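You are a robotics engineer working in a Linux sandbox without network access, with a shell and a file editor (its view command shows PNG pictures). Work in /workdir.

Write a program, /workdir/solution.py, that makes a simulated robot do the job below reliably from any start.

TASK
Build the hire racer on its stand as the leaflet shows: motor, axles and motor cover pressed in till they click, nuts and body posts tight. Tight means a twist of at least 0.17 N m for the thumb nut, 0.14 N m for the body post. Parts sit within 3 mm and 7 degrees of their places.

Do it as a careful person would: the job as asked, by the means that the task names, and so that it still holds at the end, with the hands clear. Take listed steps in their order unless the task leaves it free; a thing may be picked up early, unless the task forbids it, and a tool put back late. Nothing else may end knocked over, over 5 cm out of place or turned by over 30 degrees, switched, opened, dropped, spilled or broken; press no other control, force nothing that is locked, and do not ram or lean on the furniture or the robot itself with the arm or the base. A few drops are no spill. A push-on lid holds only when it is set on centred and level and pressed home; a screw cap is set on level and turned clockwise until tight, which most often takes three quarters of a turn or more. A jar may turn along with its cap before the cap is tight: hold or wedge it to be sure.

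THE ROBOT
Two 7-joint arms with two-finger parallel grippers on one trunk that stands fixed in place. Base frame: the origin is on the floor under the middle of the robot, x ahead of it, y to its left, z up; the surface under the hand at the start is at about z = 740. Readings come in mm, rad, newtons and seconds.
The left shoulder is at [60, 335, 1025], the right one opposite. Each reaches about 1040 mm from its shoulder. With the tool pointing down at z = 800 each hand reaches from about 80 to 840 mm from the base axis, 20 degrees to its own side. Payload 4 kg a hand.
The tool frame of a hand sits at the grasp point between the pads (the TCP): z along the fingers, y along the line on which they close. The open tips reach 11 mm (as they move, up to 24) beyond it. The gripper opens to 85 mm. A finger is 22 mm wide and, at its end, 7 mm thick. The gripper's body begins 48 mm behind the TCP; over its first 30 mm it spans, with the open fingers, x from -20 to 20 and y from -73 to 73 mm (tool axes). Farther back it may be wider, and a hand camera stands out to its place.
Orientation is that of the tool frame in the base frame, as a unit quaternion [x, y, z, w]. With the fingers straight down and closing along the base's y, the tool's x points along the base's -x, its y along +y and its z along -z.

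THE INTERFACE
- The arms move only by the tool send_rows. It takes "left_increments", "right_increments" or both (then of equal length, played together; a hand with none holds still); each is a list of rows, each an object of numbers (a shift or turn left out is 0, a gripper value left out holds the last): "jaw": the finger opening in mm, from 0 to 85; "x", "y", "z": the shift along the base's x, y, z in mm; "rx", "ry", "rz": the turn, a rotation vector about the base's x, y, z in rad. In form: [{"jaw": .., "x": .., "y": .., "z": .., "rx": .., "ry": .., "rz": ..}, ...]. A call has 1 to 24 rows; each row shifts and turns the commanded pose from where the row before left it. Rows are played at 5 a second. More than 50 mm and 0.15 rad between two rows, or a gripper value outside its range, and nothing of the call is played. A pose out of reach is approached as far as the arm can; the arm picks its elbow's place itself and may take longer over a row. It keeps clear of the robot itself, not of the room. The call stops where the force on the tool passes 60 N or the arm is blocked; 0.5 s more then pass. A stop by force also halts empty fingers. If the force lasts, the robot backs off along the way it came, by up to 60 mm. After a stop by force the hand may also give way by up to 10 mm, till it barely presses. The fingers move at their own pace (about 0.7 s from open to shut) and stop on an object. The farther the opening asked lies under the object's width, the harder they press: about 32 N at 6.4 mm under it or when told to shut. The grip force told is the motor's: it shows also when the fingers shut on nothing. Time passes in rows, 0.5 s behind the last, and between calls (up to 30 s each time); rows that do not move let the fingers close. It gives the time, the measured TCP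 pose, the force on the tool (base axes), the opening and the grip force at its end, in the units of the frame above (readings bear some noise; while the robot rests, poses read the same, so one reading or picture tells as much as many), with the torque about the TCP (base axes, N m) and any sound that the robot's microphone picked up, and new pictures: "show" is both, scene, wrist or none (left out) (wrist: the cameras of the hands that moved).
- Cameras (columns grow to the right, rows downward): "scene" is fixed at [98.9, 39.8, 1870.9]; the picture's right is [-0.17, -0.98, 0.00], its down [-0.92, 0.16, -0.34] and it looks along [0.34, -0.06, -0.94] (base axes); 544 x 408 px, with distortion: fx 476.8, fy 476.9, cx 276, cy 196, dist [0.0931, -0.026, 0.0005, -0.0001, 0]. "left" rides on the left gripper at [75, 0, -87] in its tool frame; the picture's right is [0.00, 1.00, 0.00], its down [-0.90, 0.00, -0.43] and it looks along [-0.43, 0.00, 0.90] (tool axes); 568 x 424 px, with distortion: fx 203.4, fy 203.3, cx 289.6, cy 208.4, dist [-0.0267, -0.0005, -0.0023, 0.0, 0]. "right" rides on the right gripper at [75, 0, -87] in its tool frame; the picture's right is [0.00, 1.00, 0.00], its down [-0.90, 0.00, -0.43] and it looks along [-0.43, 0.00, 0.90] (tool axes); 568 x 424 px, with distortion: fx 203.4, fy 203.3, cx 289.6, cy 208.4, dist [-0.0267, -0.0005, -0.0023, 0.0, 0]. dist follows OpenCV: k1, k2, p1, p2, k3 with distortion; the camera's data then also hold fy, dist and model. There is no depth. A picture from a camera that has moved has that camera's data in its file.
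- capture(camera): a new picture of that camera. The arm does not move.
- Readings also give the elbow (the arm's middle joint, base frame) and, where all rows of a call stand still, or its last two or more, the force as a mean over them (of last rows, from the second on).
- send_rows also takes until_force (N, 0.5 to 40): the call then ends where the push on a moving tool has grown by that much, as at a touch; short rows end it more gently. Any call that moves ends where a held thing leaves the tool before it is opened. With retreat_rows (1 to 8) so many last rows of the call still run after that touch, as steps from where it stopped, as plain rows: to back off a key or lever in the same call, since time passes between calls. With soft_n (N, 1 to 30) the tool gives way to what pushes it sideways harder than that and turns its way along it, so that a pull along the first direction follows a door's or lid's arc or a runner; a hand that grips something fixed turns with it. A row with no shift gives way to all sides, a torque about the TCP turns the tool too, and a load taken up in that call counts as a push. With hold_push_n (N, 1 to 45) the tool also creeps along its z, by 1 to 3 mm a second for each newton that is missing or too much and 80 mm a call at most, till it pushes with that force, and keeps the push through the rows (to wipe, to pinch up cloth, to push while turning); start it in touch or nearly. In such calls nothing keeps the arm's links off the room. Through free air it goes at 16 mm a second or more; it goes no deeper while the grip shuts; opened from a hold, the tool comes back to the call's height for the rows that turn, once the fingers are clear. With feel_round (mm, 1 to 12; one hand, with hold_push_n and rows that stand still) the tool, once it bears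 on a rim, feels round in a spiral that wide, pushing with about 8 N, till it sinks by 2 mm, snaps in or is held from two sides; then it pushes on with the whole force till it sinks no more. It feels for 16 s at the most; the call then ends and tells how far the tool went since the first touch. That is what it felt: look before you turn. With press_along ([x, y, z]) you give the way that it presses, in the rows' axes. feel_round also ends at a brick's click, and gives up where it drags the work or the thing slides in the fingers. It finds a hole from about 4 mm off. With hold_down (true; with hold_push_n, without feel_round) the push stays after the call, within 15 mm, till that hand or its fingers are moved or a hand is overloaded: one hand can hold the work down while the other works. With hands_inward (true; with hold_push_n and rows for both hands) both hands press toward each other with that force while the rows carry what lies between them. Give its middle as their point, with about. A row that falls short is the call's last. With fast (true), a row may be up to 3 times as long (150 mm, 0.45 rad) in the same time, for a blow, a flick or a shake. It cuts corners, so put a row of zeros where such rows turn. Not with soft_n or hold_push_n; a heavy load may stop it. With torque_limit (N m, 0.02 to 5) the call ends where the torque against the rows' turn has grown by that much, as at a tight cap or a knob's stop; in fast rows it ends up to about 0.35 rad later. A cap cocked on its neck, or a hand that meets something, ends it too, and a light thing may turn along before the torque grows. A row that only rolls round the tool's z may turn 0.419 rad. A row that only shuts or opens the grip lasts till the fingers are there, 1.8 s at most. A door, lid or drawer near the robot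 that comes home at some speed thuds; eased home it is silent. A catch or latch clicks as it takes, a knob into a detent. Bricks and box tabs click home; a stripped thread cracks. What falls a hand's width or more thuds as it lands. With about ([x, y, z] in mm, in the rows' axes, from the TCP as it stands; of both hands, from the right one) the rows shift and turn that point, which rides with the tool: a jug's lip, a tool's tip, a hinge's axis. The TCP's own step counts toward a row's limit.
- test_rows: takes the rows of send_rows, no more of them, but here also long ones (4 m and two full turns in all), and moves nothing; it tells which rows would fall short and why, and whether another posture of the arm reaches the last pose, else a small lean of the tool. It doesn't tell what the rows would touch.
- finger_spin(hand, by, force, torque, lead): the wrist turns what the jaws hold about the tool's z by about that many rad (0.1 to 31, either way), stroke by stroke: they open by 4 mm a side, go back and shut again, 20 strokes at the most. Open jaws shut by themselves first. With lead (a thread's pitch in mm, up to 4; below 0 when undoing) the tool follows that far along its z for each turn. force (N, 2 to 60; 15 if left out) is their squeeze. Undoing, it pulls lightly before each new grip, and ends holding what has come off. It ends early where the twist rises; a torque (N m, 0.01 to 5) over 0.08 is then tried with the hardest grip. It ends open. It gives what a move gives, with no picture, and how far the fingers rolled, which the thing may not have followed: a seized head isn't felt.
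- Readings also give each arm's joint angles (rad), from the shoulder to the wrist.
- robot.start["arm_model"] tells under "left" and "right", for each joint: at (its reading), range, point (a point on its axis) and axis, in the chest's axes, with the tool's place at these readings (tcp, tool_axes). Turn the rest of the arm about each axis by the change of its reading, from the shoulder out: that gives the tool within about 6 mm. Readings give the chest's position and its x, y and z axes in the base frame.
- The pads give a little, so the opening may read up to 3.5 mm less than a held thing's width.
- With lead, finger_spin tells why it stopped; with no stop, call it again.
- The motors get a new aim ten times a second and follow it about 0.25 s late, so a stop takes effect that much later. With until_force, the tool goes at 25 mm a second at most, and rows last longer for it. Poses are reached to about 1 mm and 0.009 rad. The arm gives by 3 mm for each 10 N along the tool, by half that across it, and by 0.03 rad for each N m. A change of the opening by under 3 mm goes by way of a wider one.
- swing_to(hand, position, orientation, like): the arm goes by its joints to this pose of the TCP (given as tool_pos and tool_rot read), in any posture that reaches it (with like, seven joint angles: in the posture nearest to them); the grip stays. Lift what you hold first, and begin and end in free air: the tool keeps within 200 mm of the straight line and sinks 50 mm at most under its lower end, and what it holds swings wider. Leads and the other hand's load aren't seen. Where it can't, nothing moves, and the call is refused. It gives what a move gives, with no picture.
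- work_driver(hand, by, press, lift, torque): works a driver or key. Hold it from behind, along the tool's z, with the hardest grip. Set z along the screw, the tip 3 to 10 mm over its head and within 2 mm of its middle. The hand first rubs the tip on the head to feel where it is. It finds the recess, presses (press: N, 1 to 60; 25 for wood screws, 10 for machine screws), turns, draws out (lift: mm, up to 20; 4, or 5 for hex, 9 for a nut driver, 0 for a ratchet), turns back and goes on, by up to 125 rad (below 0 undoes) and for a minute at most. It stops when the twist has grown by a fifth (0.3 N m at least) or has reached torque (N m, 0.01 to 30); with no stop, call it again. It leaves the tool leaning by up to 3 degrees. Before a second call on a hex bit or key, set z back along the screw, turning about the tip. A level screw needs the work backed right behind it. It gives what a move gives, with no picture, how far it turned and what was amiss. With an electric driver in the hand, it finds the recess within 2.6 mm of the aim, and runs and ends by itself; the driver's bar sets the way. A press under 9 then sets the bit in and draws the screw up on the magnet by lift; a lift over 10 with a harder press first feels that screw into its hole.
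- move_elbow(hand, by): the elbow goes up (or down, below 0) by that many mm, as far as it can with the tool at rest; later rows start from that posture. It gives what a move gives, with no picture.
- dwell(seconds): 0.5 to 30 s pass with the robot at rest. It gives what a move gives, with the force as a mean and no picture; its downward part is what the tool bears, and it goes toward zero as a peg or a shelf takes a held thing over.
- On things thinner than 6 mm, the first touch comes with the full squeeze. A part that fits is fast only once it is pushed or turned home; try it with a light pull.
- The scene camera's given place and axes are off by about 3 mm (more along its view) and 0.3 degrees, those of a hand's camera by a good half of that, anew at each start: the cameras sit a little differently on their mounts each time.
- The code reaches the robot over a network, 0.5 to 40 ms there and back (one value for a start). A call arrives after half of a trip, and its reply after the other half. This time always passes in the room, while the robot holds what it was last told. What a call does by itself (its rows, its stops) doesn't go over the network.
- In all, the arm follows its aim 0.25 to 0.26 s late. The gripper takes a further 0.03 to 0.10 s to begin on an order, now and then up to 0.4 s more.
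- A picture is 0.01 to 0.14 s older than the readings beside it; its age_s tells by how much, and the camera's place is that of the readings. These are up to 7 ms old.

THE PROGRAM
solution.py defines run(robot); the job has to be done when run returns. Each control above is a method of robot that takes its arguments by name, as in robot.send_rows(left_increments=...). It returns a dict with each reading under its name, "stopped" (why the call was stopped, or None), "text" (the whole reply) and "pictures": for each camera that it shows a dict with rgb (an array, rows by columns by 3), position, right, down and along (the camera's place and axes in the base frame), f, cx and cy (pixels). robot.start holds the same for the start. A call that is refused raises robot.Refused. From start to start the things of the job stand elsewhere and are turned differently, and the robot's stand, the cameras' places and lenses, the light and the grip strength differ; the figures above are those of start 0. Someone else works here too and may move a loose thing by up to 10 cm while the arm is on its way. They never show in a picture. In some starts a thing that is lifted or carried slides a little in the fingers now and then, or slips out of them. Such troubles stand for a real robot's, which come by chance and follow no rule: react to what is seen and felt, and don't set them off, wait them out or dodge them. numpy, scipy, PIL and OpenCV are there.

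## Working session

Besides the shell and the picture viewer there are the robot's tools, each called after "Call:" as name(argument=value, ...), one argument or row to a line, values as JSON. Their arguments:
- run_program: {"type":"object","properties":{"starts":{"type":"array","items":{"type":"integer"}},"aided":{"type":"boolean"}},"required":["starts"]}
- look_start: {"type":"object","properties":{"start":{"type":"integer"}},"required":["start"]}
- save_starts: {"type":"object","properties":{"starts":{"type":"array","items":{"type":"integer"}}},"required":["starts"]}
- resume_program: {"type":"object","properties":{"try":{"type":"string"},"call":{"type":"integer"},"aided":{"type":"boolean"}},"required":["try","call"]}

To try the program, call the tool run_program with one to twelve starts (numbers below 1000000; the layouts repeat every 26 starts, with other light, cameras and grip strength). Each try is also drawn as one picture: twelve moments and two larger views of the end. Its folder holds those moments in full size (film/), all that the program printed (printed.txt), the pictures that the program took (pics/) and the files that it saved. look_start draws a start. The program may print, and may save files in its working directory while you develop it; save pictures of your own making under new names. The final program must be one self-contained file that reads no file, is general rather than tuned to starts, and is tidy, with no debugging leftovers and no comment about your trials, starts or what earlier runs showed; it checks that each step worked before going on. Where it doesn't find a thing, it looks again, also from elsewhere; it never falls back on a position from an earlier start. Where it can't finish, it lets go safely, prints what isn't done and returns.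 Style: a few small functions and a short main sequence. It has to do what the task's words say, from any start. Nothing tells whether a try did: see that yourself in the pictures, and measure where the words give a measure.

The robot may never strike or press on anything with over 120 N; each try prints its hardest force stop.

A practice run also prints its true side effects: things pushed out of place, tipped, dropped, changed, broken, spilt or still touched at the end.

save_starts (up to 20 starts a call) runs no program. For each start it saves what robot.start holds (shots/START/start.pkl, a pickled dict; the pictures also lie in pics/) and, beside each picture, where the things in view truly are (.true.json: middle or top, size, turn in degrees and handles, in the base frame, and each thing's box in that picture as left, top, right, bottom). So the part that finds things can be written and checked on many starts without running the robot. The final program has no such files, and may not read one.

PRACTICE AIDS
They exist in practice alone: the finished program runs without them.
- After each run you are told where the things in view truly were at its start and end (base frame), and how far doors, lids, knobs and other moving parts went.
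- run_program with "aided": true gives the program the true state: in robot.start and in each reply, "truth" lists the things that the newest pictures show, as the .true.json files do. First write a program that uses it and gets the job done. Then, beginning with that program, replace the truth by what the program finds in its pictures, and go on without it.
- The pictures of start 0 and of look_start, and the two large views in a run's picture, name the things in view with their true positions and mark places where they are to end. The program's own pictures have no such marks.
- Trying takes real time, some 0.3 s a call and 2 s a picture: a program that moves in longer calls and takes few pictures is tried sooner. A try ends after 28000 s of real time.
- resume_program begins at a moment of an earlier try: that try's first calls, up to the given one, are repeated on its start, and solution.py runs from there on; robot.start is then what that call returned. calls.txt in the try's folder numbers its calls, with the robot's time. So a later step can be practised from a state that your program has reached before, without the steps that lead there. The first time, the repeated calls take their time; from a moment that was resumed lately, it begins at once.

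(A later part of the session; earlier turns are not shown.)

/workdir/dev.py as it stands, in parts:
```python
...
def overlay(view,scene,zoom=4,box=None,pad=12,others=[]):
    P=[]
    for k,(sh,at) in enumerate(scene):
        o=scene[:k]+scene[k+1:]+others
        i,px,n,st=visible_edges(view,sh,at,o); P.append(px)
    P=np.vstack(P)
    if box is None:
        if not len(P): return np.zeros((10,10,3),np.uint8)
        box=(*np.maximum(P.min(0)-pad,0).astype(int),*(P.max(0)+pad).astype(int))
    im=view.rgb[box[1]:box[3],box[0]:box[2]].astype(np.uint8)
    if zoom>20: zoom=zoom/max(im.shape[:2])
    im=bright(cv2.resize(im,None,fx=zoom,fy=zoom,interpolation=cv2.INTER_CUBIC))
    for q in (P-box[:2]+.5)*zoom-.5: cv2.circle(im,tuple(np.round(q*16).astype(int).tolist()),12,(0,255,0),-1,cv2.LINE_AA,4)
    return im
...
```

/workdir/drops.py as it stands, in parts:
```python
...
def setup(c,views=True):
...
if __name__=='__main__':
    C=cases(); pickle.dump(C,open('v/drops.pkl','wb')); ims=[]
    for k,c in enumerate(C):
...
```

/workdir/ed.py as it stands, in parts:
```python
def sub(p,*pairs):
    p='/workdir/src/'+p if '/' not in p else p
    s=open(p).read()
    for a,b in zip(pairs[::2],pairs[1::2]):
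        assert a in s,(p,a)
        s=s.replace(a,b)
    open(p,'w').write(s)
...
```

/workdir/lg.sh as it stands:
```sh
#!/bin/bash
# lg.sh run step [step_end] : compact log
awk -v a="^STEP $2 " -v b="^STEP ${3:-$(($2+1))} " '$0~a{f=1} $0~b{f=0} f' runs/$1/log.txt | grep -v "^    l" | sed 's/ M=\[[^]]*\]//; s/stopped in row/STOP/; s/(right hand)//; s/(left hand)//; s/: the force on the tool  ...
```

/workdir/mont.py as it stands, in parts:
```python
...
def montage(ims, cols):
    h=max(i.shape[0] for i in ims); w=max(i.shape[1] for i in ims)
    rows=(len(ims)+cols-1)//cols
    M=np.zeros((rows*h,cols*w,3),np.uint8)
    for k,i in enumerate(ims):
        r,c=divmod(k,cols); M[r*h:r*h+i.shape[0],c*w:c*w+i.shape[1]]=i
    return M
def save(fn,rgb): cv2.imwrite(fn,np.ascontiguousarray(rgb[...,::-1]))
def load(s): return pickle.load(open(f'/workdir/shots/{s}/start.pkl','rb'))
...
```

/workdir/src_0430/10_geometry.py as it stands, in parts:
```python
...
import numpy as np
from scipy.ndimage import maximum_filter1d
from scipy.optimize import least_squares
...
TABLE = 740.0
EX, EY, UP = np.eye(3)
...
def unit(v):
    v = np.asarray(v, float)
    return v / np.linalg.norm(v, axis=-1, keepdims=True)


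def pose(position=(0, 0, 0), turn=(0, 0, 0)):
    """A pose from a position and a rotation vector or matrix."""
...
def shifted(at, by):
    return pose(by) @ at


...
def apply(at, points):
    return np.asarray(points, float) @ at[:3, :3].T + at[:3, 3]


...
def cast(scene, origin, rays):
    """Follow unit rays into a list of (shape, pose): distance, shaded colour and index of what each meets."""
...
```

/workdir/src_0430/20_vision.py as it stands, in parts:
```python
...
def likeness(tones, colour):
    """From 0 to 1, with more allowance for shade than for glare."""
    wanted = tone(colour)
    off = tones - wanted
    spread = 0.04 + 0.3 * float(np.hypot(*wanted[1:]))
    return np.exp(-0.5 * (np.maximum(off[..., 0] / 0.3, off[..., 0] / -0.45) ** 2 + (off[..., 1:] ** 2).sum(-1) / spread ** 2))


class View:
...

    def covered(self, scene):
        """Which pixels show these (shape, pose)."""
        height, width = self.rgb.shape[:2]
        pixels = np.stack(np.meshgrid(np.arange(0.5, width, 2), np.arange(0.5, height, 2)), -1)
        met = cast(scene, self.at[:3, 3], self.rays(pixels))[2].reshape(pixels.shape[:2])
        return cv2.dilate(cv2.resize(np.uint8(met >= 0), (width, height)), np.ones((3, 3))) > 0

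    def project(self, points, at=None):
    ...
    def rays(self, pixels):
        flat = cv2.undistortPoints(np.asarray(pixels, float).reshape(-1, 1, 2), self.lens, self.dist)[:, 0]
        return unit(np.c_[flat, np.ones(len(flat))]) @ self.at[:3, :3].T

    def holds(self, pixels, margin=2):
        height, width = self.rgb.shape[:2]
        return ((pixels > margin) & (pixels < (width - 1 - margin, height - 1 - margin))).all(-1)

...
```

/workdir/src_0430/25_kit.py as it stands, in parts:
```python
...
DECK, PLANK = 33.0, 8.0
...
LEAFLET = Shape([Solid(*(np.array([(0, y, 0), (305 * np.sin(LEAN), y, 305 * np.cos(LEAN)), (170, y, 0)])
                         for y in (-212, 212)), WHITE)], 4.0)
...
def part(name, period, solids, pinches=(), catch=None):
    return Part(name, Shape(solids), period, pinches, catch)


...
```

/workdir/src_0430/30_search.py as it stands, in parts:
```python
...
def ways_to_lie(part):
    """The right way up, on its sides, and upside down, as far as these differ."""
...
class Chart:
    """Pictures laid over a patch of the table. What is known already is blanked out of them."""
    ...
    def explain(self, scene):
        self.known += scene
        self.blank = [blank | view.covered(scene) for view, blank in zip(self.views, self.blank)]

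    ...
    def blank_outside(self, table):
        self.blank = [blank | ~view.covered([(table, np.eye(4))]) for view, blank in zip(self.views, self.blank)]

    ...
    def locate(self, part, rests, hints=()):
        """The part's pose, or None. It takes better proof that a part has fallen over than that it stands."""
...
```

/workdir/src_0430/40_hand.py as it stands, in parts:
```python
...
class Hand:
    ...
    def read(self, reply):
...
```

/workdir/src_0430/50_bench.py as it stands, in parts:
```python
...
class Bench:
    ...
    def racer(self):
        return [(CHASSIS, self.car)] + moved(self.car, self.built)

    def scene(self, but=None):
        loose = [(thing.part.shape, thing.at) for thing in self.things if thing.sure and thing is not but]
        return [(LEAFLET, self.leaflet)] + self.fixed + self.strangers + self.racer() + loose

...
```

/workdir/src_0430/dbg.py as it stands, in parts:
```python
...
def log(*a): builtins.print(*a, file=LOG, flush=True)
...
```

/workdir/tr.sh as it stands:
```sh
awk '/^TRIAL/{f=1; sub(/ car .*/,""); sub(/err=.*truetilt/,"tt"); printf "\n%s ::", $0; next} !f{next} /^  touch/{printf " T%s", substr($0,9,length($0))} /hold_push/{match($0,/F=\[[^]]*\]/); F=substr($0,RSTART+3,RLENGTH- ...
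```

```bash
cd /workdir && export OMP_NUM_THREADS=1 && python3 - <<'E'
import re
k=0
for run in ('024_start142','024_start155','024_start134','024_start137'):
    L=open(f'runs/{run}/log.txt').read().split('\n'); cur=None; out=[]
    for l in L:
        if l.startswith('STEP'):
            if cur and cur['inj']: out.append(cur)
            cur=dict(step=l.split()[1],inj=None,tr=[],gave=False,seeks=0)
        elif cur is None: pass
        elif l.startswith('INJECT'): cur['inj']=l[7:]
        elif l.startswith('TROUBLE'): cur['tr'].append(re.sub(r'the |hand |in the fingers','',l.split(': ',1)[1])[:38])
        elif l.startswith('GAVE UP'): cur['gave']=True
        elif l.startswith('  seek'): cur['seeks']+=1
    if cur and cur['inj']: out.append(cur)
    for c in out:
        t=c['tr'][1:]; u=[f"{x}x{t.count(x)}" for x in dict.fromkeys(t)]
        print(k,run[-3:],c['step'],c['inj'],'GAVE' if c['gave'] else 'ok','seeks',c['seeks'],'; '.join(u)[:170]); k+=1
E
python3 drops.py | cut -c1-110
```

```text
0 142 0 battery row 3 of way 439 GAVE seeks 9 there is no way to take batteryx7; battery can't be fittedx1
1 142 1 motor row 1 of way 182 ok seeks 1 
2 142 2 battery brace row 1 of way 110 ok seeks 1 
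3 142 3 motor cover row 3 of way 239 ok seeks 1 
4 142 4 receiver row 0 of way 517 ok seeks 1 
5 142 5 speed controller row 3 of way 234 ok seeks 1 
6 142 7 servo row 14 of way 333 GAVE seeks 9 there is no way to take servox7; servo can't be fittedx1
7 142 8 battery brace row 2 of way 189 GAVE seeks 11 there is no way to take battery bracex3; fingers missed battery bracex4; battery brace can't be fittedx1
8 142 14 body post row 1 of way 380 GAVE seeks 8 there is no way to take body postx7; body post can't be fittedx1
9 142 15 aerial row 4 of way 309 GAVE seeks 8 there is no way to take aerialx7; aerial can't be fittedx1
10 155 0 battery row 1 of way 412 GAVE seeks 8 there is no way to take batteryx7; battery can't be fittedx1
11 155 1 motor row 1 of way 189 ok seeks 1 
12 155 2 body post row 3 of way 184 ok seeks 1 
13 155 3 motor cover row 0 of way 131 ok seeks 1 
14 155 4 receiver row 4 of way 310 ok seeks 1 
15 155 5 speed controller row 5 of way 502 ok seeks 1 
16 155 6 transponder row 2 of way 85 ok seeks 1 
17 155 7 servo row 12 of way 246 GAVE seeks 4 servo wasn't foundx5; there is no way to take servox2; servo can't be fittedx1
18 155 8 battery brace row 6 of way 298 GAVE seeks 7 there is no way to take battery bracex5; fingers met something on their way dowx2; battery brace can't be fittedx1
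19 155 9 thumb nut row 9 of way 447 ok seeks 1 
20 155 10 thumb nut row 16 of way 210 ok seeks 1 
21 155 11 front axle row 8 of way 265 ok seeks 1 
22 155 12 bumper row 11 of way 335 GAVE seeks 8 there is no way to take bumperx7; bumper can't be fittedx1
23 155 14 body post row 8 of way 221 ok seeks 3 there is no way to take bumperx1; body post slipped from fingersx1; fingers met something on their way dowx1
24 155 15 aerial row 3 of way 255 GAVE seeks 8 there is no way to take aerialx7; aerial can't be fittedx1
25 134 0 battery row 9 of way 421 GAVE seeks 8 there is no way to take batteryx7; battery can't be fittedx1
26 134 1 motor row 4 of way 219 GAVE seeks 11 there is no way to take motorx7; motor can't be fittedx1
27 134 3 motor cover row 7 of way 117 GAVE seeks 34 motor cover slipped from fingersx1; fingers missed motor coverx3; motor cover couldn't be fetchedx3; motor cover can't be fittedx1
28 134 4 receiver row 3 of way 192 ok seeks 1 
29 134 5 battery row 0 of way 221 GAVE seeks 6 there is no way to take batteryx4; battery slipped from fingersx1; speed controller has shifted x3; speed controller can't be fittedx1
30 134 6 transponder row 9 of way 184 ok seeks 2 transponder slipped from fingersx1
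31 134 7 servo row 8 of way 385 GAVE seeks 9 there is no way to take servox7; servo can't be fittedx1
32 134 8 battery brace row 1 of way 272 ok seeks 2 battery brace slipped from fingersx1
33 134 9 thumb nut row 0 of way 107 ok seeks 1 
34 134 10 thumb nut row 0 of way 93 ok seeks 1 
35 134 11 servo row 1 of way 100 ok seeks 6 there is no way to take servox4; servo slipped from fingersx1
36 134 12 bumper row 3 of way 166 ok seeks 1 
37 134 13 body post row 5 of way 278 ok seeks 1 
38 134 14 body post row 1 of way 271 ok seeks 1 
39 134 15 aerial row 3 of way 346 GAVE seeks 8 there is no way to take aerialx7; aerial can't be fittedx1
40 137 0 battery row 1 of way 172 ok seeks 1 
41 137 1 motor row 4 of way 194 GAVE seeks 36 there is no way to take motorx6; motor couldn't be fetchedx1; motor can't be fittedx1
42 137 2 motor cover row 0 of way 90 GAVE seeks 6 rear axle won't go inx6; there is no way to take rear axlex1; rear axle can't be fittedx1
43 137 3 motor cover row 0 of way 125 ok seeks 1 motor cover has shifted x3
44 137 4 receiver row 1 of way 291 ok seeks 2 receiver slipped from fingersx1
45 137 5 speed controller row 6 of way 152 ok seeks 1 
46 137 6 transponder row 1 of way 152 GAVE seeks 8 there is no way to take transponderx7; transponder can't be fittedx1
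47 137 7 servo row 2 of way 186 ok seeks 4 there is no way to take transponderx2; servo slipped from fingersx1
48 137 8 battery brace row 6 of way 345 ok seeks 1 
49 137 9 thumb nut row 3 of way 373 ok seeks 1 
50 137 10 thumb nut row 5 of way 198 ok seeks 1 
51 137 11 front axle row 0 of way 285 GAVE seeks 1 front axle slipped from fingersx1; front axle won't go inx6; front axle can't be fittedx1
52 137 12 bumper row 13 of way 289 GAVE seeks 6 bumper won't go inx2; bumper slipped from fingersx1; there is no way to take bumperx4; bumper can't be fittedx1
53 137 15 aerial row 2 of way 351 GAVE seeks 8 there is no way to take aerialx7; aerial can't be fittedx1
0 142 battery [584.0, 185.0, 763.0] 27.0 90 hand [612.  99.] 
1 142 motor [609.0, -256.0, 758.0] 108.0 96 hand [ 616. -196.] 
2 142 battery brace [563.0, -252.0, 747.0] 90.0 0 hand [ 572. -302.] 
3 142 motor cover [694.0, -415.0, 758.0] 135.0 12 hand [ 600. -396.] 
4 142 receiver [659.0, 471.0, 748.0] -169.0 0 hand [668. 355.] 
5 142 speed controller [510.0, -20.0, 750.0] 22.0 0 hand [591. -33.] 
6 142 servo [625.0, 230.0, 750.0] -145.0 90 hand [606.  84.] 
7 142 battery brace [564.0, -272.0, 747.0] 100.0 180 hand [ 609. -187.] 
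8 142 body post [741.0, -259.0, 750.0] 44.0 92 hand [ 681. -237.] 
9 142 aerial [674.0, -49.0, 777.0] -156.0 89 hand [659.   9.] oncar
10 155 battery [620.0, 351.0, 763.0] 34.0 90 hand [593. 237.] 
11 155 motor [509.0, -147.0, 758.0] 107.0 175 hand [522. -98.] 
12 155 body post [401.0, -5.0, 758.0] 111.0 72 hand [399.  76.] 
13 155 motor cover [638.0, -35.0, 748.0] -102.0 0 hand [523. -78.] 
14 155 receiver [520.0, 113.0, 785.0] 89.0 20 hand [552.  68.] oncar
15 155 speed controller [515.0, 342.0, 756.0] -65.0 90 hand [527. 228.] 
16 155 transponder [415.0, 84.0, 747.0] -164.0 0 hand [434.  92.] 
17 155 servo [562.0, -41.0, 10.0] 164.0 90 hand [522. 124.] oncar
18 155 battery brace [432.0, -57.0, 770.0] 52.0 27 hand [521. -53.] 
19 155 thumb nut [404.0, -334.0, 747.0] 132.0 0 hand [ 393. -220.] 
20 155 thumb nut [709.0, -161.0, 747.0] -32.0 180 hand [649. -82.] 
21 155 front axle [448.0, 101.0, 790.0] 70.0 17 hand [510. 136.] oncar
22 155 bumper [508.0, 247.0, 762.0] -177.0 44 hand [522. 200.] 
23 155 body post [442.0, 60.0, 771.0] -120.0 0 hand [452.  70.] 
24 155 aerial [618.0, 26.0, 761.0] -79.0 70 hand [563. 109.] 
25 134 battery [563.0, 36.0, 793.0] 83.0 0 hand [569.  -1.] oncar
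26 134 motor [567.0, -95.0, 807.0] -74.0 64 hand [569. -62.] oncar
27 134 motor cover [695.0, -121.0, 748.0] 9.0 180 hand [595. -63.] 
28 134 receiver [656.0, 199.0, 748.0] -122.0 180 hand [626. 150.] 
29 134 battery [572.0, 21.0, 791.0] 32.0 6 hand [ 540. -110.] oncar
30 134 transponder [468.0, 118.0, 748.0] 151.0 90 hand [526. 112.] 
31 134 servo [570.0, 163.0, 799.0] -88.0 54 hand [571. 122.] oncar
32 134 battery brace [456.0, 167.0, 747.0] 113.0 0 hand [506. 123.] 
33 134 thumb nut [728.0, -344.0, 747.0] -119.0 0 hand [ 638. -347.] 
34 134 thumb nut [445.0, -159.0, 747.0] -110.0 0 hand [ 525. -176.] 
35 134 servo [586.0, 265.0, 756.0] 80.0 0 hand [600. 275.] 
36 134 bumper [666.0, 327.0, 750.0] -42.0 0 hand [652. 325.] 
37 134 body post [569.0, -237.0, 771.0] -8.0 0 hand [ 550. -174.] 
38 134 body post [504.0, -189.0, 750.0] -21.0 92 hand [534. -55.] 
39 134 aerial [645.0, -45.0, 743.0] 3.0 90 hand [634.  -6.] 
40 137 battery [777.0, 234.0, 752.0] 153.0 0 hand [675. 300.] 
41 137 motor [578.0, -199.0, 814.0] -100.0 37 hand [ 571. -160.] oncar
42 137 motor cover [491.0, -221.0, 748.0] 0.0 0 hand [ 527. -299.] 
43 137 motor cover [521.0, -294.0, 748.0] -4.0 0 hand [ 537. -266.] 
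44 137 receiver [527.0, 160.0, 748.0] -124.0 0 hand [576. 112.] 
45 137 speed controller [443.0, 18.0, 750.0] 15.0 0 hand [516.  -5.] 
46 137 transponder [623.0, -7.0, 781.0] -80.0 5 hand [529.  14.] oncar
47 137 servo [627.0, 146.0, 756.0] -38.0 0 hand [608. 107.] 
48 137 battery brace [430.0, 12.0, 747.0] -84.0 0 hand [600. -72.] 
49 137 thumb nut [740.0, -352.0, 747.0] -50.0 0 hand [ 724. -334.] 
50 137 thumb nut [656.0, -280.0, 747.0] -162.0 180 hand [ 675. -276.] 
51 137 front axle [398.0, -165.0, 766.0] -1.0 22 hand [ 435. -108.] 
52 137 bumper [555.0, 179.0, 750.0] -146.0 0 hand [561. 144.] 
53 137 aerial [667.0, -114.0, 743.0] -174.0 90 hand [ 633. -119.] 
```

```bash
cd /workdir && for f in runs/01[4-9]*/log.txt runs/02[0-3]*/log.txt; do grep -n "slipped" $f | while read l; do n=${l%%:*}; echo "== $f $l"; head -$n $f | tail -7 | grep -v look | sed 's/ M=\[[^]]*\]//; s/ q7=[^ ]*//; s/ F=\[[^]]*\]//' | cut -c1-170; tail -n +$n $f | grep -m1 "  seek"; done; done 2>/dev/null | head -80
```

```text
== runs/018_start65/log.txt 771:TROUBLE t=546 call 437: the servo slipped from the fingers
    . 433 t=542 l 1r [0 0 0 0] [0.0]  -> [549.6 225.1 777.7 -179.5 0.4] w=19.8 g=22.1 
    . 434 t=542 l 2r [0 0 0.0 0]   -> [549.6 225.1 777.7 -179.5 0.4] w=19.8 g=22.3 
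    . 436 t=544 l 7r [-0.1 0.0 30.8 -0.0]  {'until_force': 10} -> [548.2 224.2 808.4 -179.5 0.4] w=19.4 g=0.0 
  pick_up (0.1s): width 19.4 marks 105
    . 437 t=546 l 2r [-0.9 -0.6 69.8 0.0]   -> [548.9 226.3 857.2 -179.4 0.5] w=0.0 g=17.6 stopped in row 2 (left hand): the held thing left the tool; the commanded pose 
TROUBLE t=546 call 437: the servo slipped from the fingers
  seek (0.8s): servo [548.0 223.8 740.0 0.0 0.0 90.0] err=[0.0 -0.2 0.0] yaw 0.0 truetilt 0
== runs/018_start65/log.txt 1318:TROUBLE t=1215 call 795: the body post slipped from the fingers
    . 791 t=1209 r 2r [0 0 0.0 0]   -> [422.3 -486.4 769.7 45.0 0.4] w=20.0 g=21.4 
    . 793 t=1211 r 7r [0.2 -0.0 30.6 0.0]  {'until_force': 10} -> [424.2 -486.2 799.4 45.0 0.4] w=20.0 g=21.7 
  pick_up (0.1s): width 20.0 marks 116
    . 794 t=1212 r 2r [1.3 0.1 70.2 0.0]   -> [425.4 -483.2 867.9 45.0 0.6] w=20.0 g=21.9 
    . 795 t=1215 r 24r [8.2 337.3 1.0 3.23]   -> [427.1 -323.6 868.9 132.4 0.6] w=0.0 g=17.2 heard: thud | stopped in row 13 (right hand): the held thing left the tool; t
TROUBLE t=1215 call 795: the body post slipped from the fingers
  seek (0.5s): body post [429.5 -383.3 740.0 0.0 0.0 0.0] err=[-0.5 -0.3 0.0] yaw 0.0 truetilt 0
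== runs/018_start66/log.txt 393:TROUBLE t=317 call 230: the body post slipped from the fingers
    . 226 t=312 r 2r [0 0 0.0 0]   -> [518.3 -290.6 768.0 134.7 0.1] w=19.9 g=28.5 
    . 228 t=314 r 6r [-0.7 0.1 29.4 -0.0]  {'until_force': 10} -> [518.2 -289.6 798.3 134.7 0.1] w=19.9 g=28.7 
  pick_up (0.1s): width 19.9 marks 86
    . 229 t=315 r 2r [-0.1 0.7 69.9 0.0]   -> [517.7 -288.8 869.7 134.7 0.0] w=19.9 g=29.4 
    . 230 t=317 r 10r [31.5 413.8 -1.7 0.79]   -> [539.4 16.1 865.9 168.3 0.3] w=0.0 g=23.6 heard: thud | stopped in row 9 (right hand): the held thing left the tool; the
TROUBLE t=317 call 230: the body post slipped from the fingers
== runs/020_start73/log.txt 87:    raise Trouble(f"the {self.hold.thing.part.name} slipped from the fingers")
  File "solution.py", line 741, in send
    stopped = stopped or self.read(
                         ~~~~~~~~~^
        self.robot.send_rows(**{self.side + "_increments": rows[first:first + 24]}, **options))["stopped"]
        ^^^^^^^^^^^^^^^^^^^^^^^^^^^^^^^^^^^^^^^^^^^^^^^^^^^^^^^^^^^^^^^^^^^^^^^^^^^^^^^^^^^^^^^
  File "solution.py", line 734, in read
    raise Trouble(f"the {self.hold.thing.part.name} slipped from the fingers")
== runs/020_start73/log.txt 88:<run_path>.Trouble: the motor cover slipped from the fingers
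    stopped = stopped or self.read(
                         ~~~~~~~~~^
        self.robot.send_rows(**{self.side + "_increments": rows[first:first + 24]}, **options))["stopped"]
        ^^^^^^^^^^^^^^^^^^^^^^^^^^^^^^^^^^^^^^^^^^^^^^^^^^^^^^^^^^^^^^^^^^^^^^^^^^^^^^^^^^^^^^^
  File "solution.py", line 734, in read
    raise Trouble(f"the {self.hold.thing.part.name} slipped from the fingers")
<run_path>.Trouble: the motor cover slipped from the fingers
== runs/023_start145/log.txt 379:TROUBLE t=353 call 246: the speed controller slipped from the fingers
    . 242 t=348 l 1r [0 0 0 0] [0.0]  -> [606.1 476.2 772.6 -105.0 0.1] w=36.3 g=24.6 
    . 243 t=349 l 2r [0 0 0.0 0]   -> [606.1 476.2 772.6 -105.0 0.1] w=36.3 g=24.8 
    . 245 t=352 l 7r [0.3 -0.5 30.4 0.0]  {'until_force': 10} -> [606.8 474.6 801.8 -105.0 0.1] w=36.3 g=25.0 
  pick_up (0.1s): width 36.3 marks 95
    . 246 t=353 l 2r [0.5 -1.1 70.3 0.0]   -> [608.3 474.6 872.6 -104.9 0.2] w=0.0 g=19.9 stopped in row 2 (left hand): the held thing left the tool; the commanded pose i
TROUBLE t=353 call 246: the speed controller slipped from the fingers
  seek (0.5s): speed controller [564.0 504.0 740.0 0.0 0.0 126.1] err=[0.0 0.0 -0.4] yaw 0.1 truetilt 0
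== runs/023_start154/log.txt 542:TROUBLE t=467 call 331: the servo slipped from the fingers
    . 327 t=461 l 2r [0 0 0.0 0]   -> [623.5 542.4 776.1 -94.1 0.2] w=20.3 g=35.7 
    . 329 t=463 l 6r [-0.5 -0.2 29.9 -0.0]  {'until_force': 10} -> [623.5 541.1 806.5 -94.1 0.2] w=20.3 g=35.7 
  pick_up (0.1s): width 20.3 marks 104
    . 330 t=464 l 2r [0.0 -0.9 69.9 0.0]   -> [624.4 539.7 875.3 -94.1 0.2] w=20.3 g=36.0 
    . 331 t=467 l 12r [-55.4 -417.6 0.8 -1.49]   -> [568.7 125.6 877.6 -178.7 0.3] w=0.0 g=29.2 heard: thud | stopped in row 12 (left hand): the held thing left the tool;
TROUBLE t=467 call 331: the servo slipped from the fingers
  seek (0.9s): servo [588.8 266.3 740.0 0.0 0.0 119.6] err=[-0.2 -0.7 0.0] yaw -0.4 truetilt 0
```

```bash
cd /workdir && ./lg.sh 024_start142 8 | grep -n -i -B3 -A25 "pop" | head -60; cat pl.py
```

```text
15-686 t=1049 r 2r [0 0 0.0 0] -> [562.6 -251.9 768.4 90.0 0.4] F=[-0.4 -1.2 1.0] w=11.8 g=43.0 
16-688 t=1051 r 6r [-0.3 0.2 29.4 -0.0] {uf: 10} -> [562.6 -251.8 796.8 90.2 0.6] F=[-0.7 -1.2 -4.0] w=11.8 g=42.7 
17-pick_up: width 11.8 marks 175
18:689 t=1053 r 3r [0.0 0.1 106.0 0.0] -> [564.2 -252.7 904.7 89.8 1.0] F=[2.2 -0.5 -3.0] w=11.8 g=43.2 heard: pop
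19-INJECT battery brace row 2 of way 189
20-690 t=1054 r 5r [46.1 63.9 -0.5 0.66] [19.8 0.0] -> [607.8 -187.8 903.1 128.0 0.2] F=[-0.2 -0.8 -0.2] w=0.0 g=34.9 
21-TROUBLE t=1054 call 690: the battery brace slipped from the fingers
22-RECOVER battery brace
23-691 t=1055 r 1r [0 0 0 0] [16.0] -> [607.6 -188.1 904.2 128.0 0.2] F=[-0.1 -0.2 0.2] w=15.8 g=0.1 
24-692 t=1056 r 4r [-0.4 -0.2 51.1 0.0] -> [607.8 -189.5 954.3 127.9 0.3] F=[-0.3 0.2 -0.1] w=15.8 g=0.1 
25-693 t=1058 r 1r [0.0 0.0 0.0 -0.0] [85.0] -> [607.3 -189.2 954.0 127.9 0.2] F=[1.5 -1.0 -1.1] w=85.2 g=0.1 
26-694 t=1060 r 7r [0.5 1.4 -44.1 -0.83] -> [608.6 -186.6 910.2 80.3 0.2] F=[-0.3 0.7 0.2] w=85.2 g=0.1 
27-695 t=1060 r 2r [0 0 0.0 0] -> [608.7 -186.7 910.3 80.5 0.2] F=[0.0 -0.1 -0.2] w=85.2 g=0.1 
28-697 t=1064 r 15r [-0.6 -1.4 -0.2 2.0] -> [608.4 -188.5 910.2 -164.8 0.4] F=[0.3 0.6 -0.6] w=85.2 g=0.1 
29-698 t=1065 r 2r [0 0 0.0 0] -> [608.4 -188.4 910.7 -164.9 0.3] F=[-0.1 0.6 0.7] w=85.2 g=0.0 
30-700 t=1069 r 15r [-0.4 0.5 -0.2 2.0] -> [608.1 -188.0 909.6 -50.6 0.2] F=[-0.1 1.1 0.8] w=85.2 g=0.1 
31-701 t=1070 r 2r [0 0 0.0 0] -> [607.9 -188.0 910.0 -50.7 0.2] F=[-0.1 0.1 0.3] w=85.2 g=0.1 
32-seek: battery brace [566.0 -282.0 754.0 16.3 -179.3 -0.0] err=[2.0 -10.0 0.0] yaw 16.6 truetilt 180
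33-703 t=1079 r 6r [12.1 11.5 -38.9 -0.69] [0.0] -> [620.5 -176.7 870.8 -90.2 0.5] F=[0.2 0.0 -0.3] w=0.2 g=34.3 
34-704 t=1082 r 18r [-0.3 0.2 -35.1 0.01] {uf: 3} -> [620.8 -176.9 847.3 -89.5 0.3] F=[0.4 -0.2 -0.2] w=0.2 g=34.0 STOP 15 
35-705 t=1084 r 6r [0 0 0.0 0] {push: 20} -> [621.7 -176.9 847.2 -89.4 0.4] F=[-5.5 -2.5 19.6] w=0.2 g=34.2 
36-706 t=1085 r 3r [-1.5 0.4 23.5 -0.01] -> [618.8 -177.1 856.6 -89.9 0.2] F=[0.0 1.0 -0.9] w=0.2 g=33.9 
37-707 t=1090 r 1r [0.0 0.0 0.0 0.0] [85.0] -> [619.1 -176.9 856.8 -90.2 0.2] F=[0.0 -0.6 -0.5] w=85.1 g=0.1 
38-708 t=1095 r 24r [-48.8 -96.9 49.2 -3.2] -> [570.6 -272.8 905.9 86.4 0.5] F=[-0.4 -0.5 0.1] w=85.1 g=0.0 
39-709 t=1096 r 2r [-4.1 -8.1 4.1 -0.27] -> [566.9 -280.5 909.8 71.0 0.6] F=[1.0 0.5 -0.3] w=85.1 g=0.0 
40-710 t=1097 r 2r [0 0 0.0 0] -> [567.1 -280.5 910.1 71.2 0.6] F=[-1.1 -0.1 0.1] w=85.1 g=0.1 
41-712 t=1100 r 15r [-0.9 -1.5 0.2 2.01] -> [565.9 -282.3 910.0 -173.8 0.3] F=[0.4 -0.7 0.2] w=85.1 g=0.0 
42-713 t=1101 r 2r [0 0 0.0 0] -> [565.8 -282.2 910.0 -173.9 0.3] F=[-0.1 -0.1 -0.4] w=85.1 g=0.1 
43-715 t=1105 r 15r [0.1 0.3 0.0 2.0] -> [565.5 -281.9 910.1 -59.3 0.4] F=[-0.7 0.1 -1.8] w=85.1 g=0.0 
import dev
from dev import *
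from truth import *
exec(open('src/dbg.py').read().replace('LOG = open("log.txt", "w")','LOG=sys.stdout'))
def mkbench(s,upto=0):
    T=things(s); b=Bench(Fake(s)); d=pickle.load(open(f'v/bench{s}.pkl','rb'))
    things_=[]; seen={}
    for p in KIT:
        k=seen.get(p.name,0); seen[p.name]=k+1
        things_.append((p.name,true_poses(globals(),T,p.name)[k],True))
    restore(b,dict(car=d['car'],leaflet=d['leaflet'],table=d['table'],strangers=d['strangers'],fixed=[d['car'],d['rack']],built=[],hand=0,things=things_,mounts=[MOUNT]*2))
    for h in b.hands: h.at=h.home; h.roll=0
    for action,part,place,*more in STEPS[:upto]:
        if action not in (tighten, press_again): record(b,next(t for t in b.things if t.part is part),pose(place))
    return b
def who(b,bodies,but=None,most=4):
    out=[]
    for sh,at in b.scene(but):
        c=clearance(bodies,[(sh,at)],most)
        if c<most: out.append((NAMES.get(id(sh),'stand' if sh is STAND else 'leaflet' if sh is LEAFLET else 'stranger'),round(c,1)))
    return out
```

```bash
cd /workdir && export OMP_NUM_THREADS=1 && cat > t12.py <<'E'
# current seek on the drop cases
from drops import *
C=pickle.load(open('v/drops.pkl','rb'))
def old(bench,thing,views):
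    rests = ways_to_lie(thing.part)
    for hidden in (bench.racer(), []):
        chart = Chart(views, thing.at[:2, 3] - 260, thing.at[:2, 3] + 260)
        chart.blank_outside(bench.table)
        chart.known += bench.fixed + ([] if hidden else bench.racer())
        chart.explain([(LEAFLET, bench.leaflet)] + hidden + [(t.part.shape, t.at) for t in bench.things if t.sure])
        at = chart.locate(thing.part, rests if hidden else [shifted(rest, UP * z) for z in (DECK + 4, 60) for rest in rests])
        if at is not None: return at
ims=[]
for k in map(int,sys.argv[1:]):
    b,thing,V,t=setup(C[k]); t0=time.time(); at=old(b,thing,V)
    print(k,thing.part.name,round(time.time()-t0,1),None if at is None else ((apply(at,thing.part.shape.middle)-t['centre']).round(),round(np.degrees(np.arccos(at[2,2])))),t['tilt'])
    v=min(V,key=lambda v:np.linalg.norm(v.project(np.array([t['centre']]))[0]-(284,170))); c=v.project(np.array([t['centre']]))[0].astype(int)
    im=overlay(v,[(thing.part.shape,at if at is not None else pose())],300,(max(0,c[0]-75),max(0,c[1]-75),c[0]+75,c[1]+75)); im=np.ascontiguousarray(im); cv2.putText(im,str(k),(4,20),0,.7,(255,0,255),2); ims.append(im)
save(montage(ims,5),'v/a.png')
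E
grep -n "def " mont.py; python3 t12.py 0 6 7 8 9 12 14 18 21 22 24 25 26 27 29 31 41 46 51 52
python3 - <<'E'
import json,glob,collections
c=collections.Counter()
for s in range(26):
    T=json.load(open(glob.glob(f'/workdir/shots/{s}/pics/*scene*.true.json')[0])); T=T['things'] if isinstance(T,dict) else T
    kit=('short battery','steering servo','speed controller','radio receiver','lap transponder','battery brace','foam bumper','aerial tube','electric motor','rear axle','front axle','motor cover','thumb nut','body post')
    print(s,[(t['name'],t.get('centre'),t.get('size')) for t in T if t['name'] not in kit and 'chassis' not in t['name'] and 'stand' not in t['name'] and 'leaflet' not in t['name'] and 'rack' not in t['name']])
E
```

```text
2:def montage(ims, cols):
9:def save(fn,rgb): cv2.imwrite(fn,np.ascontiguousarray(rgb[...,::-1]))
10:def load(s): return pickle.load(open(f'/workdir/shots/{s}/start.pkl','rb'))
11:def K(p): return np.array([[p['f'],0,p['cx']],[0,p.get('fy',p['f']),p['cy']],[0,0,1.]])
12:def Rc(p): return np.array([p['right'],p['down'],p['along']],float)
13:def ray(p,uv):
16:def onz(p,uv,z):
18:def proj(p,X):
23:def tri(ps,uvs):
28:def ortho(p,x0,x1,y0,y1,z,res):
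33:def bright(im,g=.7): return (255*(im/255.)**g).astype(np.uint8)
35:def fixed(p,dz=-0.,dc=0.):
37:def plane(p,O,a,b,a0,a1,b0,b1,res,grid=10):
43:def ticks(im,a0,a1,b0,b1,res,grid):
0 battery 1.6 (array([0., 0., 0.]), 90) 90
6 servo 1.0 (array([-5.,  2.,  0.]), 90) 90
7 battery brace 1.3 (array([-1., -2.,  0.]), 0) 180
8 body post 1.3 (array([-0.,  0., -0.]), 90) 92
9 aerial 1.3 None 89
12 body post 1.6 (array([-1.,  0., -0.]), 71) 72
14 receiver 1.1 (array([-0., -0., -2.]), 22) 20
18 battery brace 9.9 (array([-87., -10., -27.]), 168) 27
21 front axle 18.9 (array([ 0.,  1., -0.]), 15) 17
22 bumper 2.8 (array([-0., -0., -1.]), 133) 44
24 aerial 0.6 (array([ -4.,   1., -18.]), 89) 70
25 battery 17.0 (array([-1.,  0., -1.]), 2) 0
26 motor 6.9 (array([  4., 191., -49.]), 0) 64
27 motor cover 1.3 (array([ 1.,  1., 14.]), 2) 180
29 battery 15.7 (array([-97., -18., -33.]), 159) 6
31 servo 4.1 (array([ 15.,   1., -41.]), 95) 54
41 motor 7.8 (array([  32., -205.,  -24.]), 1) 37
46 transponder 1.3 (array([  40., -173.,  -34.]), 0) 5
51 front axle 0.7 (array([ 1., -0., -0.]), 0) 22
52 bumper 0.4 (array([ 1., -1.,  0.]), 0) 0
0 []
1 []
2 []
3 []
4 []
5 []
6 []
7 []
8 []
9 []
10 []
11 []
12 []
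13 []
14 []
15 []
16 []
17 []
18 []
19 []
20 []
21 []
22 []
23 []
24 []
25 []Traceback (most recent call last):
  File "/workdir/t12.py", line 19, in <module>
    save(montage(ims,5),'v/a.png')
    ~~~~^^^^^^^^^^^^^^^^^^^^^^^^^^
  File "/workdir/mont.py", line 9, in save
    def save(fn,rgb): cv2.imwrite(fn,np.ascontiguousarray(rgb[...,::-1]))
                                                          ~~~^^^^^^^^^^
TypeError: string indices must be integers, not 'tuple'
```

```bash
cd /workdir && export OMP_NUM_THREADS=1 && sed -i "s/save(montage(ims,5),'v\/a.png')/save('v\/a.png',montage(ims,5))/" t12.py && python3 t12.py 0 6 7 8 9 12 14 18 21 22 24 25 26 27 29 31 41 46 51 52 >/dev/null; python3 - <<'E'
import json,glob,collections
c=collections.Counter()
for s in range(26):
    for f in glob.glob(f'/workdir/shots/{s}/pics/*.true.json'):
        T=json.load(open(f)); T=T['things'] if isinstance(T,dict) else T
        for t in T: c[t['name']]+=1
print(c)
import pickle
for s in range(26):
    try: d=pickle.load(open(f'/workdir/v/bench{s}.pkl','rb')); print(s,[x[:,:2].mean(0).round().tolist() for x in d['strangers']],end='; ')
    except Exception as e: pass
E
```

```text
Counter({'thumb nut': 156, 'body post': 156, 'short battery': 78, 'steering servo': 78, 'speed controller': 78, 'radio receiver': 78, 'lap transponder': 78, 'battery brace': 78, 'foam bumper': 78, 'aerial tube': 78, 'electric motor': 78, 'rear axle': 78, 'front axle': 78, 'motor cover': 78})
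0 [[873.0, -531.0]]; 1 [[924.0, -426.0]]; 2 [[303.0, -704.0], [820.0, -419.0], [846.0, 588.0]]; 3 [[924.0, -426.0]]; 4 [[918.0, -444.0], [915.0, -384.0]]; 5 [[921.0, -531.0]]; 6 [[921.0, -489.0]]; 7 [[924.0, -528.0]]; 8 [[363.0, -722.0], [932.0, -476.0]]; 9 [[926.0, -562.0]]; 10 [[767.0, -573.0], [801.0, 435.0]]; 11 [[923.0, -528.0]]; 
```

View /workdir/v/a.png

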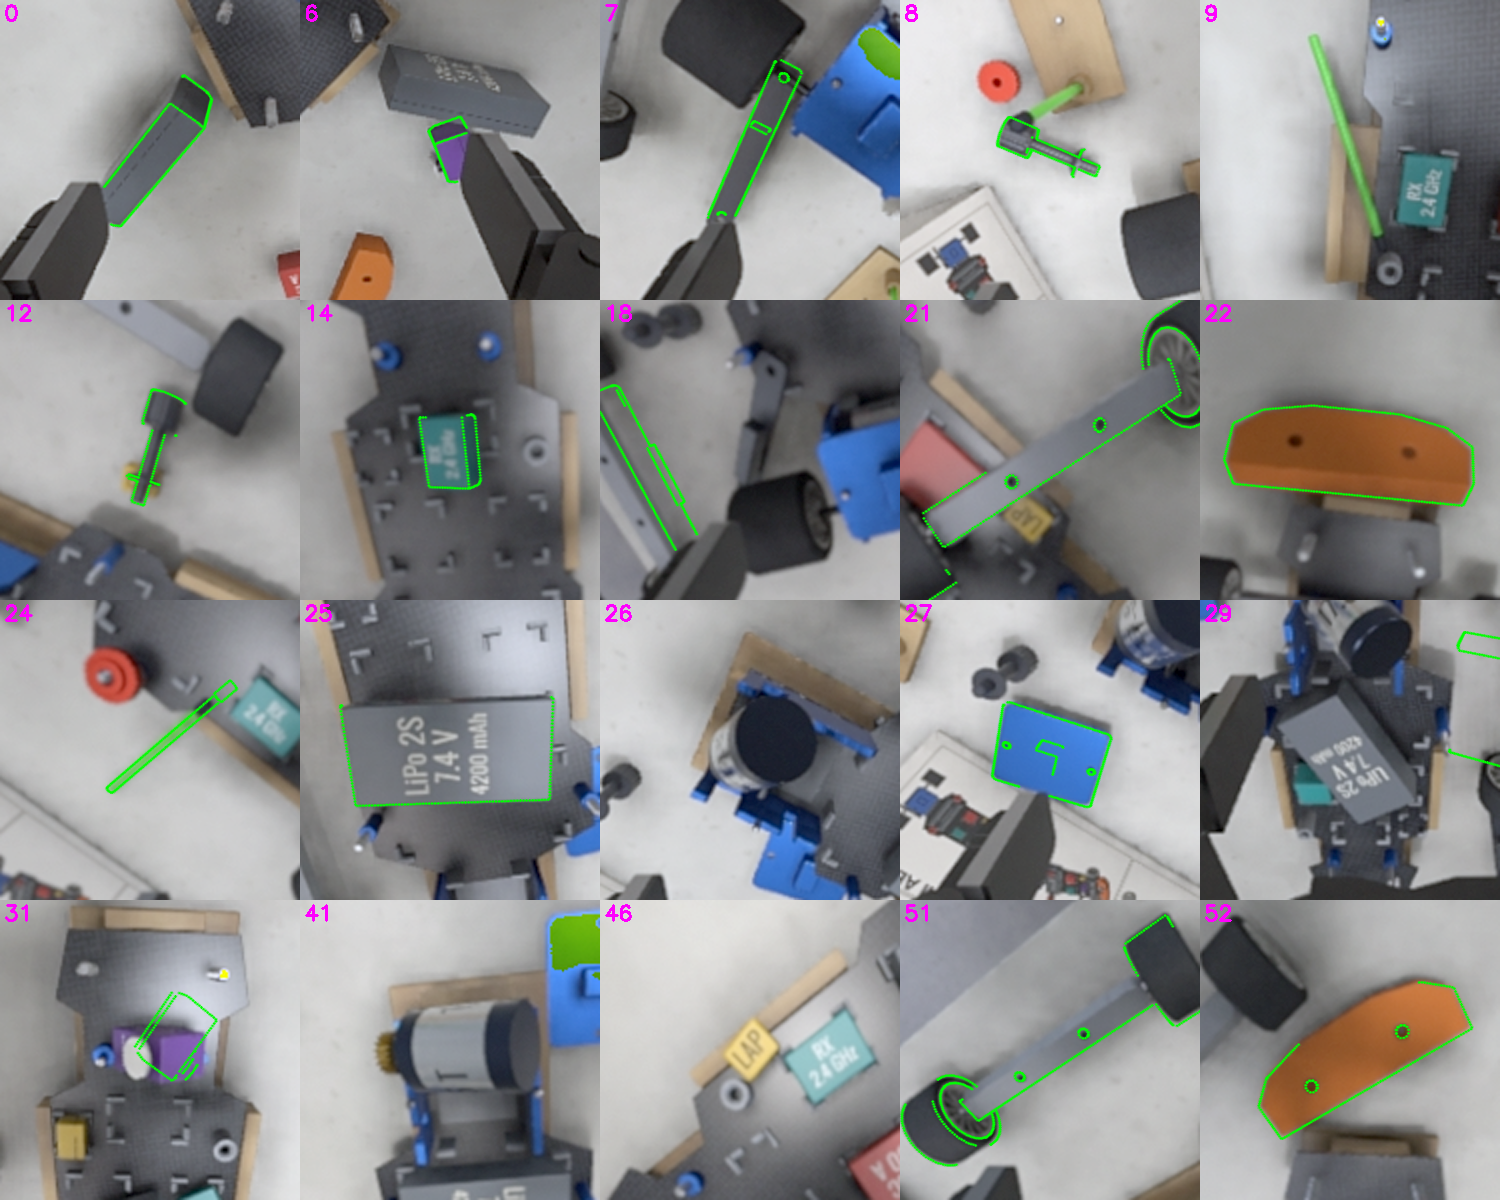

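```bash
cd /workdir && export OMP_NUM_THREADS=1 && python3 - <<'E'
from ed import *
sub('20_vision.py','''    spread = 0.04 + 0.3 * float(np.hypot(*wanted[1:]))''','''    spread = 0.04 + 0.3 * np.hypot(wanted[..., 1], wanted[..., 2])''',
'''    def covered(self, scene):
        """Which pixels show these (shape, pose)."""
        height, width = self.rgb.shape[:2]
        pixels = np.stack(np.meshgrid(np.arange(0.5, width, 2), np.arange(0.5, height, 2)), -1)
        met = cast(scene, self.at[:3, 3], self.rays(pixels))[2].reshape(pixels.shape[:2])
        return cv2.dilate(cv2.resize(np.uint8(met >= 0), (width, height)), np.ones((3, 3))) > 0
''','''    def render(self, scene):
        """For each pixel, the distance and the colour of these (shape, pose)."""
        height, width = self.rgb.shape[:2]
        pixels = np.stack(np.meshgrid(np.arange(0.5, width, 2), np.arange(0.5, height, 2)), -1)
        return [cv2.resize(values.reshape(*pixels.shape[:2], -1), (width, height), interpolation=cv2.INTER_NEAREST)
                for values in cast(scene, self.at[:3, 3], self.rays(pixels))[:2]]

    def covered(self, scene):
        """Which pixels show these (shape, pose)."""
        return cv2.dilate(np.uint8(np.isfinite(self.render(scene)[0])), np.ones((3, 3))) > 0
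''')
E
cat > src/35_fallen.py <<'E'


# ---------------------------------------------------------------- finding a part that has fallen

def skin(shape, count=160):
    """Points spread evenly over the shape, with their normals and the indices of their solids."""
    points = np.random.default_rng(0).uniform(shape.low - 1, shape.high + 1, (20000, 3))
    heights = [points @ solid.normals.T - solid.offsets for solid in shape.solids]
    outside = np.array([height.max(1) for height in heights])
    kept = np.flatnonzero(np.abs(outside.min(0)) < 0.5)[:count]
    solids = outside[:, kept].argmin(0)
    return points[kept], np.array([shape.solids[k].normals[heights[k][i].argmax()] for i, k in zip(kept, solids)]), solids


class Sighting:
    """For each pixel, how much more it looks like each solid of a part than like what is known to be there."""

    def __init__(self, views, shape, scene, table):
        self.views, self.shape, self.depths, self.evidence = views, shape, [], []
        self.points, self.normals, self.solids = skin(shape)
        for view in views:
            depth, colour = view.render(scene + [(table, np.eye(4))])
            known = np.max([likeness(view.tones, np.roll(colour, shift, (0, 1))) for shift in itertools.product((-2, 0, 2), repeat=2)], 0)
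            shown = np.isfinite(depth) & ~view.covered(view.cover + scene[:1])
            self.depths.append(depth)
            self.evidence.append(shown * np.log([(likeness(view.tones, 0.9 * solid.colour) + 0.1) / (known + 0.1) for solid in shape.solids]))

    def look_up(self, index, points, solids):
        """The evidence at these points in one picture; none where they are hidden."""
        view = self.views[index]
        pixels = view.project(points.reshape(-1, 3)).reshape(*points.shape[:-1], 2)
        shown = view.holds(pixels)
        columns, rows = np.moveaxis(np.int32(pixels * shown[..., None] + 0.5), -1, 0)
        shown &= np.linalg.norm(points - view.at[:3, 3], axis=-1) < self.depths[index][rows, columns] + 3
        return shown * self.evidence[index][solids, rows, columns]

    def scores(self, middles, turns):
        """The evidence summed over the part's outline, for many poses."""
        points = middles[:, None] + (self.points - self.shape.middle) @ turns.transpose(0, 2, 1)
        normals = self.normals @ turns.transpose(0, 2, 1)
        return sum((self.look_up(index, points, self.solids) * np.maximum(0, (normals * unit(view.at[:3, 3] - points)).sum(2))).mean(1)
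                   for index, view in enumerate(self.views))

    def score(self, at):
        return self.scores(apply(at, self.shape.middle)[None], at[None, :3, :3])[0]

    def places(self, near, count):
        """Where the pictures agree best that there is something of the part's colours."""
        grid = np.moveaxis(np.mgrid[-220:221:4.0, -220:221:4.0, 2:100:6.0], 0, -1) + (*near[:2], TABLE)
        sights = np.array([np.max([self.look_up(index, grid, solid) for solid in set(self.solids)], 0) for index in range(len(self.views))])
        width = self.shape.radius / 12
        agreed = gaussian_filter(np.maximum(sights.mean(0) - 0.5 * sights.std(0), 0), (width, width, 1))
        peaks = np.flatnonzero(agreed == maximum_filter(agreed, 7))
        return grid.reshape(-1, 3)[peaks[np.argsort(-agreed.ravel()[peaks])[:count]]]

    def guesses(self, near):
        """Likely poses: many random turns at each place, the best of them bettered by random steps."""
        random = np.random.default_rng(0)
        middles = np.repeat(self.places(near, 5), 300, 0)
        turns = Rotation.random(len(middles), random).as_matrix()
        scores = self.scores(middles, turns)
        for count, size in zip(np.geomspace(500, 24, 24).astype(int), np.geomspace(1, 0.1, 24)):
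            best = np.argsort(-scores)[:count]
            tried = np.repeat(best, 1000 // count)
            new_middles = middles[tried] + random.normal(0, size * self.shape.radius / 5, (len(tried), 3))
            new_turns = Rotation.from_rotvec(random.normal(0, 0.25 * size, (len(tried), 3))).as_matrix() @ turns[tried]
            new_scores = self.scores(new_middles, new_turns)
            pick = new_scores.reshape(count, -1).argmax(1) + np.arange(count) * (1000 // count)
            better = new_scores[pick] > scores[best]
            middles, turns, scores = middles[best], turns[best], scores[best]
            middles[better], turns[better], scores[better] = new_middles[pick[better]], new_turns[pick[better]], new_scores[pick[better]]
        return [pose(middles[k], turns[k]) @ pose(-self.shape.middle) for k in np.argsort(-scores)]
E
sed -i 's/from scipy.ndimage import maximum_filter1d/from scipy.ndimage import gaussian_filter, maximum_filter, maximum_filter1d/' src/10_geometry.py
cat > t13.py <<'E'
from drops import *
C=pickle.load(open('v/drops.pkl','rb'))
ims=[]
for k in map(int,sys.argv[1:]):
    b,thing,V,t=setup(C[k]); t0=time.time(); part=thing.part
    S=Sighting(V,part.shape,b.scene(),b.table); t1=time.time(); P=S.places(thing.at[:3,3],5); t2=time.time(); Gs=S.guesses(thing.at[:3,3]); at=Gs[0]
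    print(k,part.name,np.round(np.diff([t0,t1,t2,time.time()]),1),'places',np.linalg.norm(P-t['centre'],axis=1).round(),(apply(at,part.shape.middle)-t['centre']).round(),round(np.degrees(np.arccos(at[2,2]))),t['tilt'],'score',np.round([S.score(g) for g in Gs[::8]],2),flush=True)
    v=min(V,key=lambda v:np.linalg.norm(v.project(np.array([t['centre']]))[0]-(284,170))); c=v.project(np.array([t['centre']]))[0].astype(int)
    im=overlay(v,[(part.shape,at if at is not None else pose())],300,(max(0,c[0]-75),max(0,c[1]-75),c[0]+75,c[1]+75)); im=np.ascontiguousarray(im); cv2.putText(im,str(k),(4,20),0,.7,(255,0,255),2); ims.append(im)
save('v/a.png',montage(ims,5))
E
sed -i 's/im=view.rgb\[box\[1\]:box\[3\],box\[0\]:box\[2\]\].astype/im=view.rgb[box[1]:box[3],box[0]:box[2]].clip(0,255).astype/' dev.py
python3 t13.py 0 6 7 8 9 12 14 18 21 22 24 25 26 27 29 31 41 46 51 20
```

```text
0 battery [0.6 0.1 1.8] places [ 15. 160. 312. 296. 147.] [-1.  9. -9.] 161 90 score [1.23 1.21 1.2 ]
6 servo [0.6 0.2 1.8] places [  9. 342. 243. 277. 356.] [-3.  4. -9.] 141 90 score [1.28 1.27 1.27]
7 battery brace [0.6 0.2 1.9] places [101.  12. 176. 200. 218.] [-1. -2. -5.] 9 180 score [1.22 1.17 1.02]
8 body post [0.6 0.2 1.8] places [274. 253. 302.  21. 290.] [-273.  -55.   13.] 97 92 score [1.57 1.55 1.55]
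9 aerial [0.6 0.1 1.8] places [257.   7. 137. 107. 239.] [-1.  4. -0.] 89 89 score [1.41 1.3  1.21]
12 body post [0.6 0.2 1.8] places [ 21. 130. 244. 192. 149.] [-3.  0. -2.] 70 72 score [1.34 1.13 1.01]
14 receiver [0.6 0.1 1.7] places [  2. 208. 131. 277. 225.] [-2.  2. -1.] 9 20 score [1.84 1.83 1.82]
18 battery brace [0.6 0.2 1.8] places [ 18.  99. 141. 105. 148.] [ 2. -6.  6.] 34 27 score [0.82 0.75 0.73]
21 front axle [0.7 0.3 2. ] places [ 77. 190. 152. 312. 337.] [-12.  -4. -50.] 115 17 score [0.44 0.33 0.28]
22 bumper [0.6 0.1 1.7] places [ 13. 257. 278. 249. 291.] [-1.  0. -4.] 134 44 score [2.09 2.05 1.91]
24 aerial [0.6 0.1 1.8] places [ 20. 117. 169. 231. 181.] [-5.  1. -2.] 82 70 score [0.95 0.78 0.56]
25 battery [0.6 0.1 1.8] places [ 34.  98. 150. 111. 291.] [2. 4. 0.] 169 0 score [0.54 0.48 0.44]
26 motor [0.7 0.3 2.1] places [ 13. 130. 110. 134. 118.] [-11.  12.  11.] 82 64 score [0.45 0.42 0.4 ]
27 motor cover [0.7 0.1 1.9] places [ 16. 207. 172. 128. 236.] [ 1.  1. -1.] 163 180 score [1.74 1.73 1.7 ]
29 battery [0.6 0.1 1.9] places [ 20. 154. 355. 370. 355.] [ 2.  5. -3.] 167 6 score [0.85 0.84 0.83]
31 servo [0.7 0.2 1.9] places [  9. 145. 129. 261. 159.] [ 2.  1. -4.] 50 54 score [1.18 1.14 1.11]
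41 motor [0.7 0.3 2. ] places [ 14. 184. 101. 261. 142.] [ 2. -1. -3.] 124 37 score [0.58 0.32 0.28]
46 transponder [0.6 0.1 1.9] places [ 11. 190. 129. 146. 183.] [-2. -1.  7.] 158 5 score [1.13 1.09 1.05]
51 front axle [0.7 0.3 2.2] places [ 73.  72. 228. 193. 317.] [-3. -3. -8.] 34 22 score [1.21 0.9  0.5 ]
20 thumb nut [0.6 0.2 1.9] places [  5. 290. 332. 283. 200.] [ 0. -2. -2.] 174 180 score [1.73 1.69 1.68]
```

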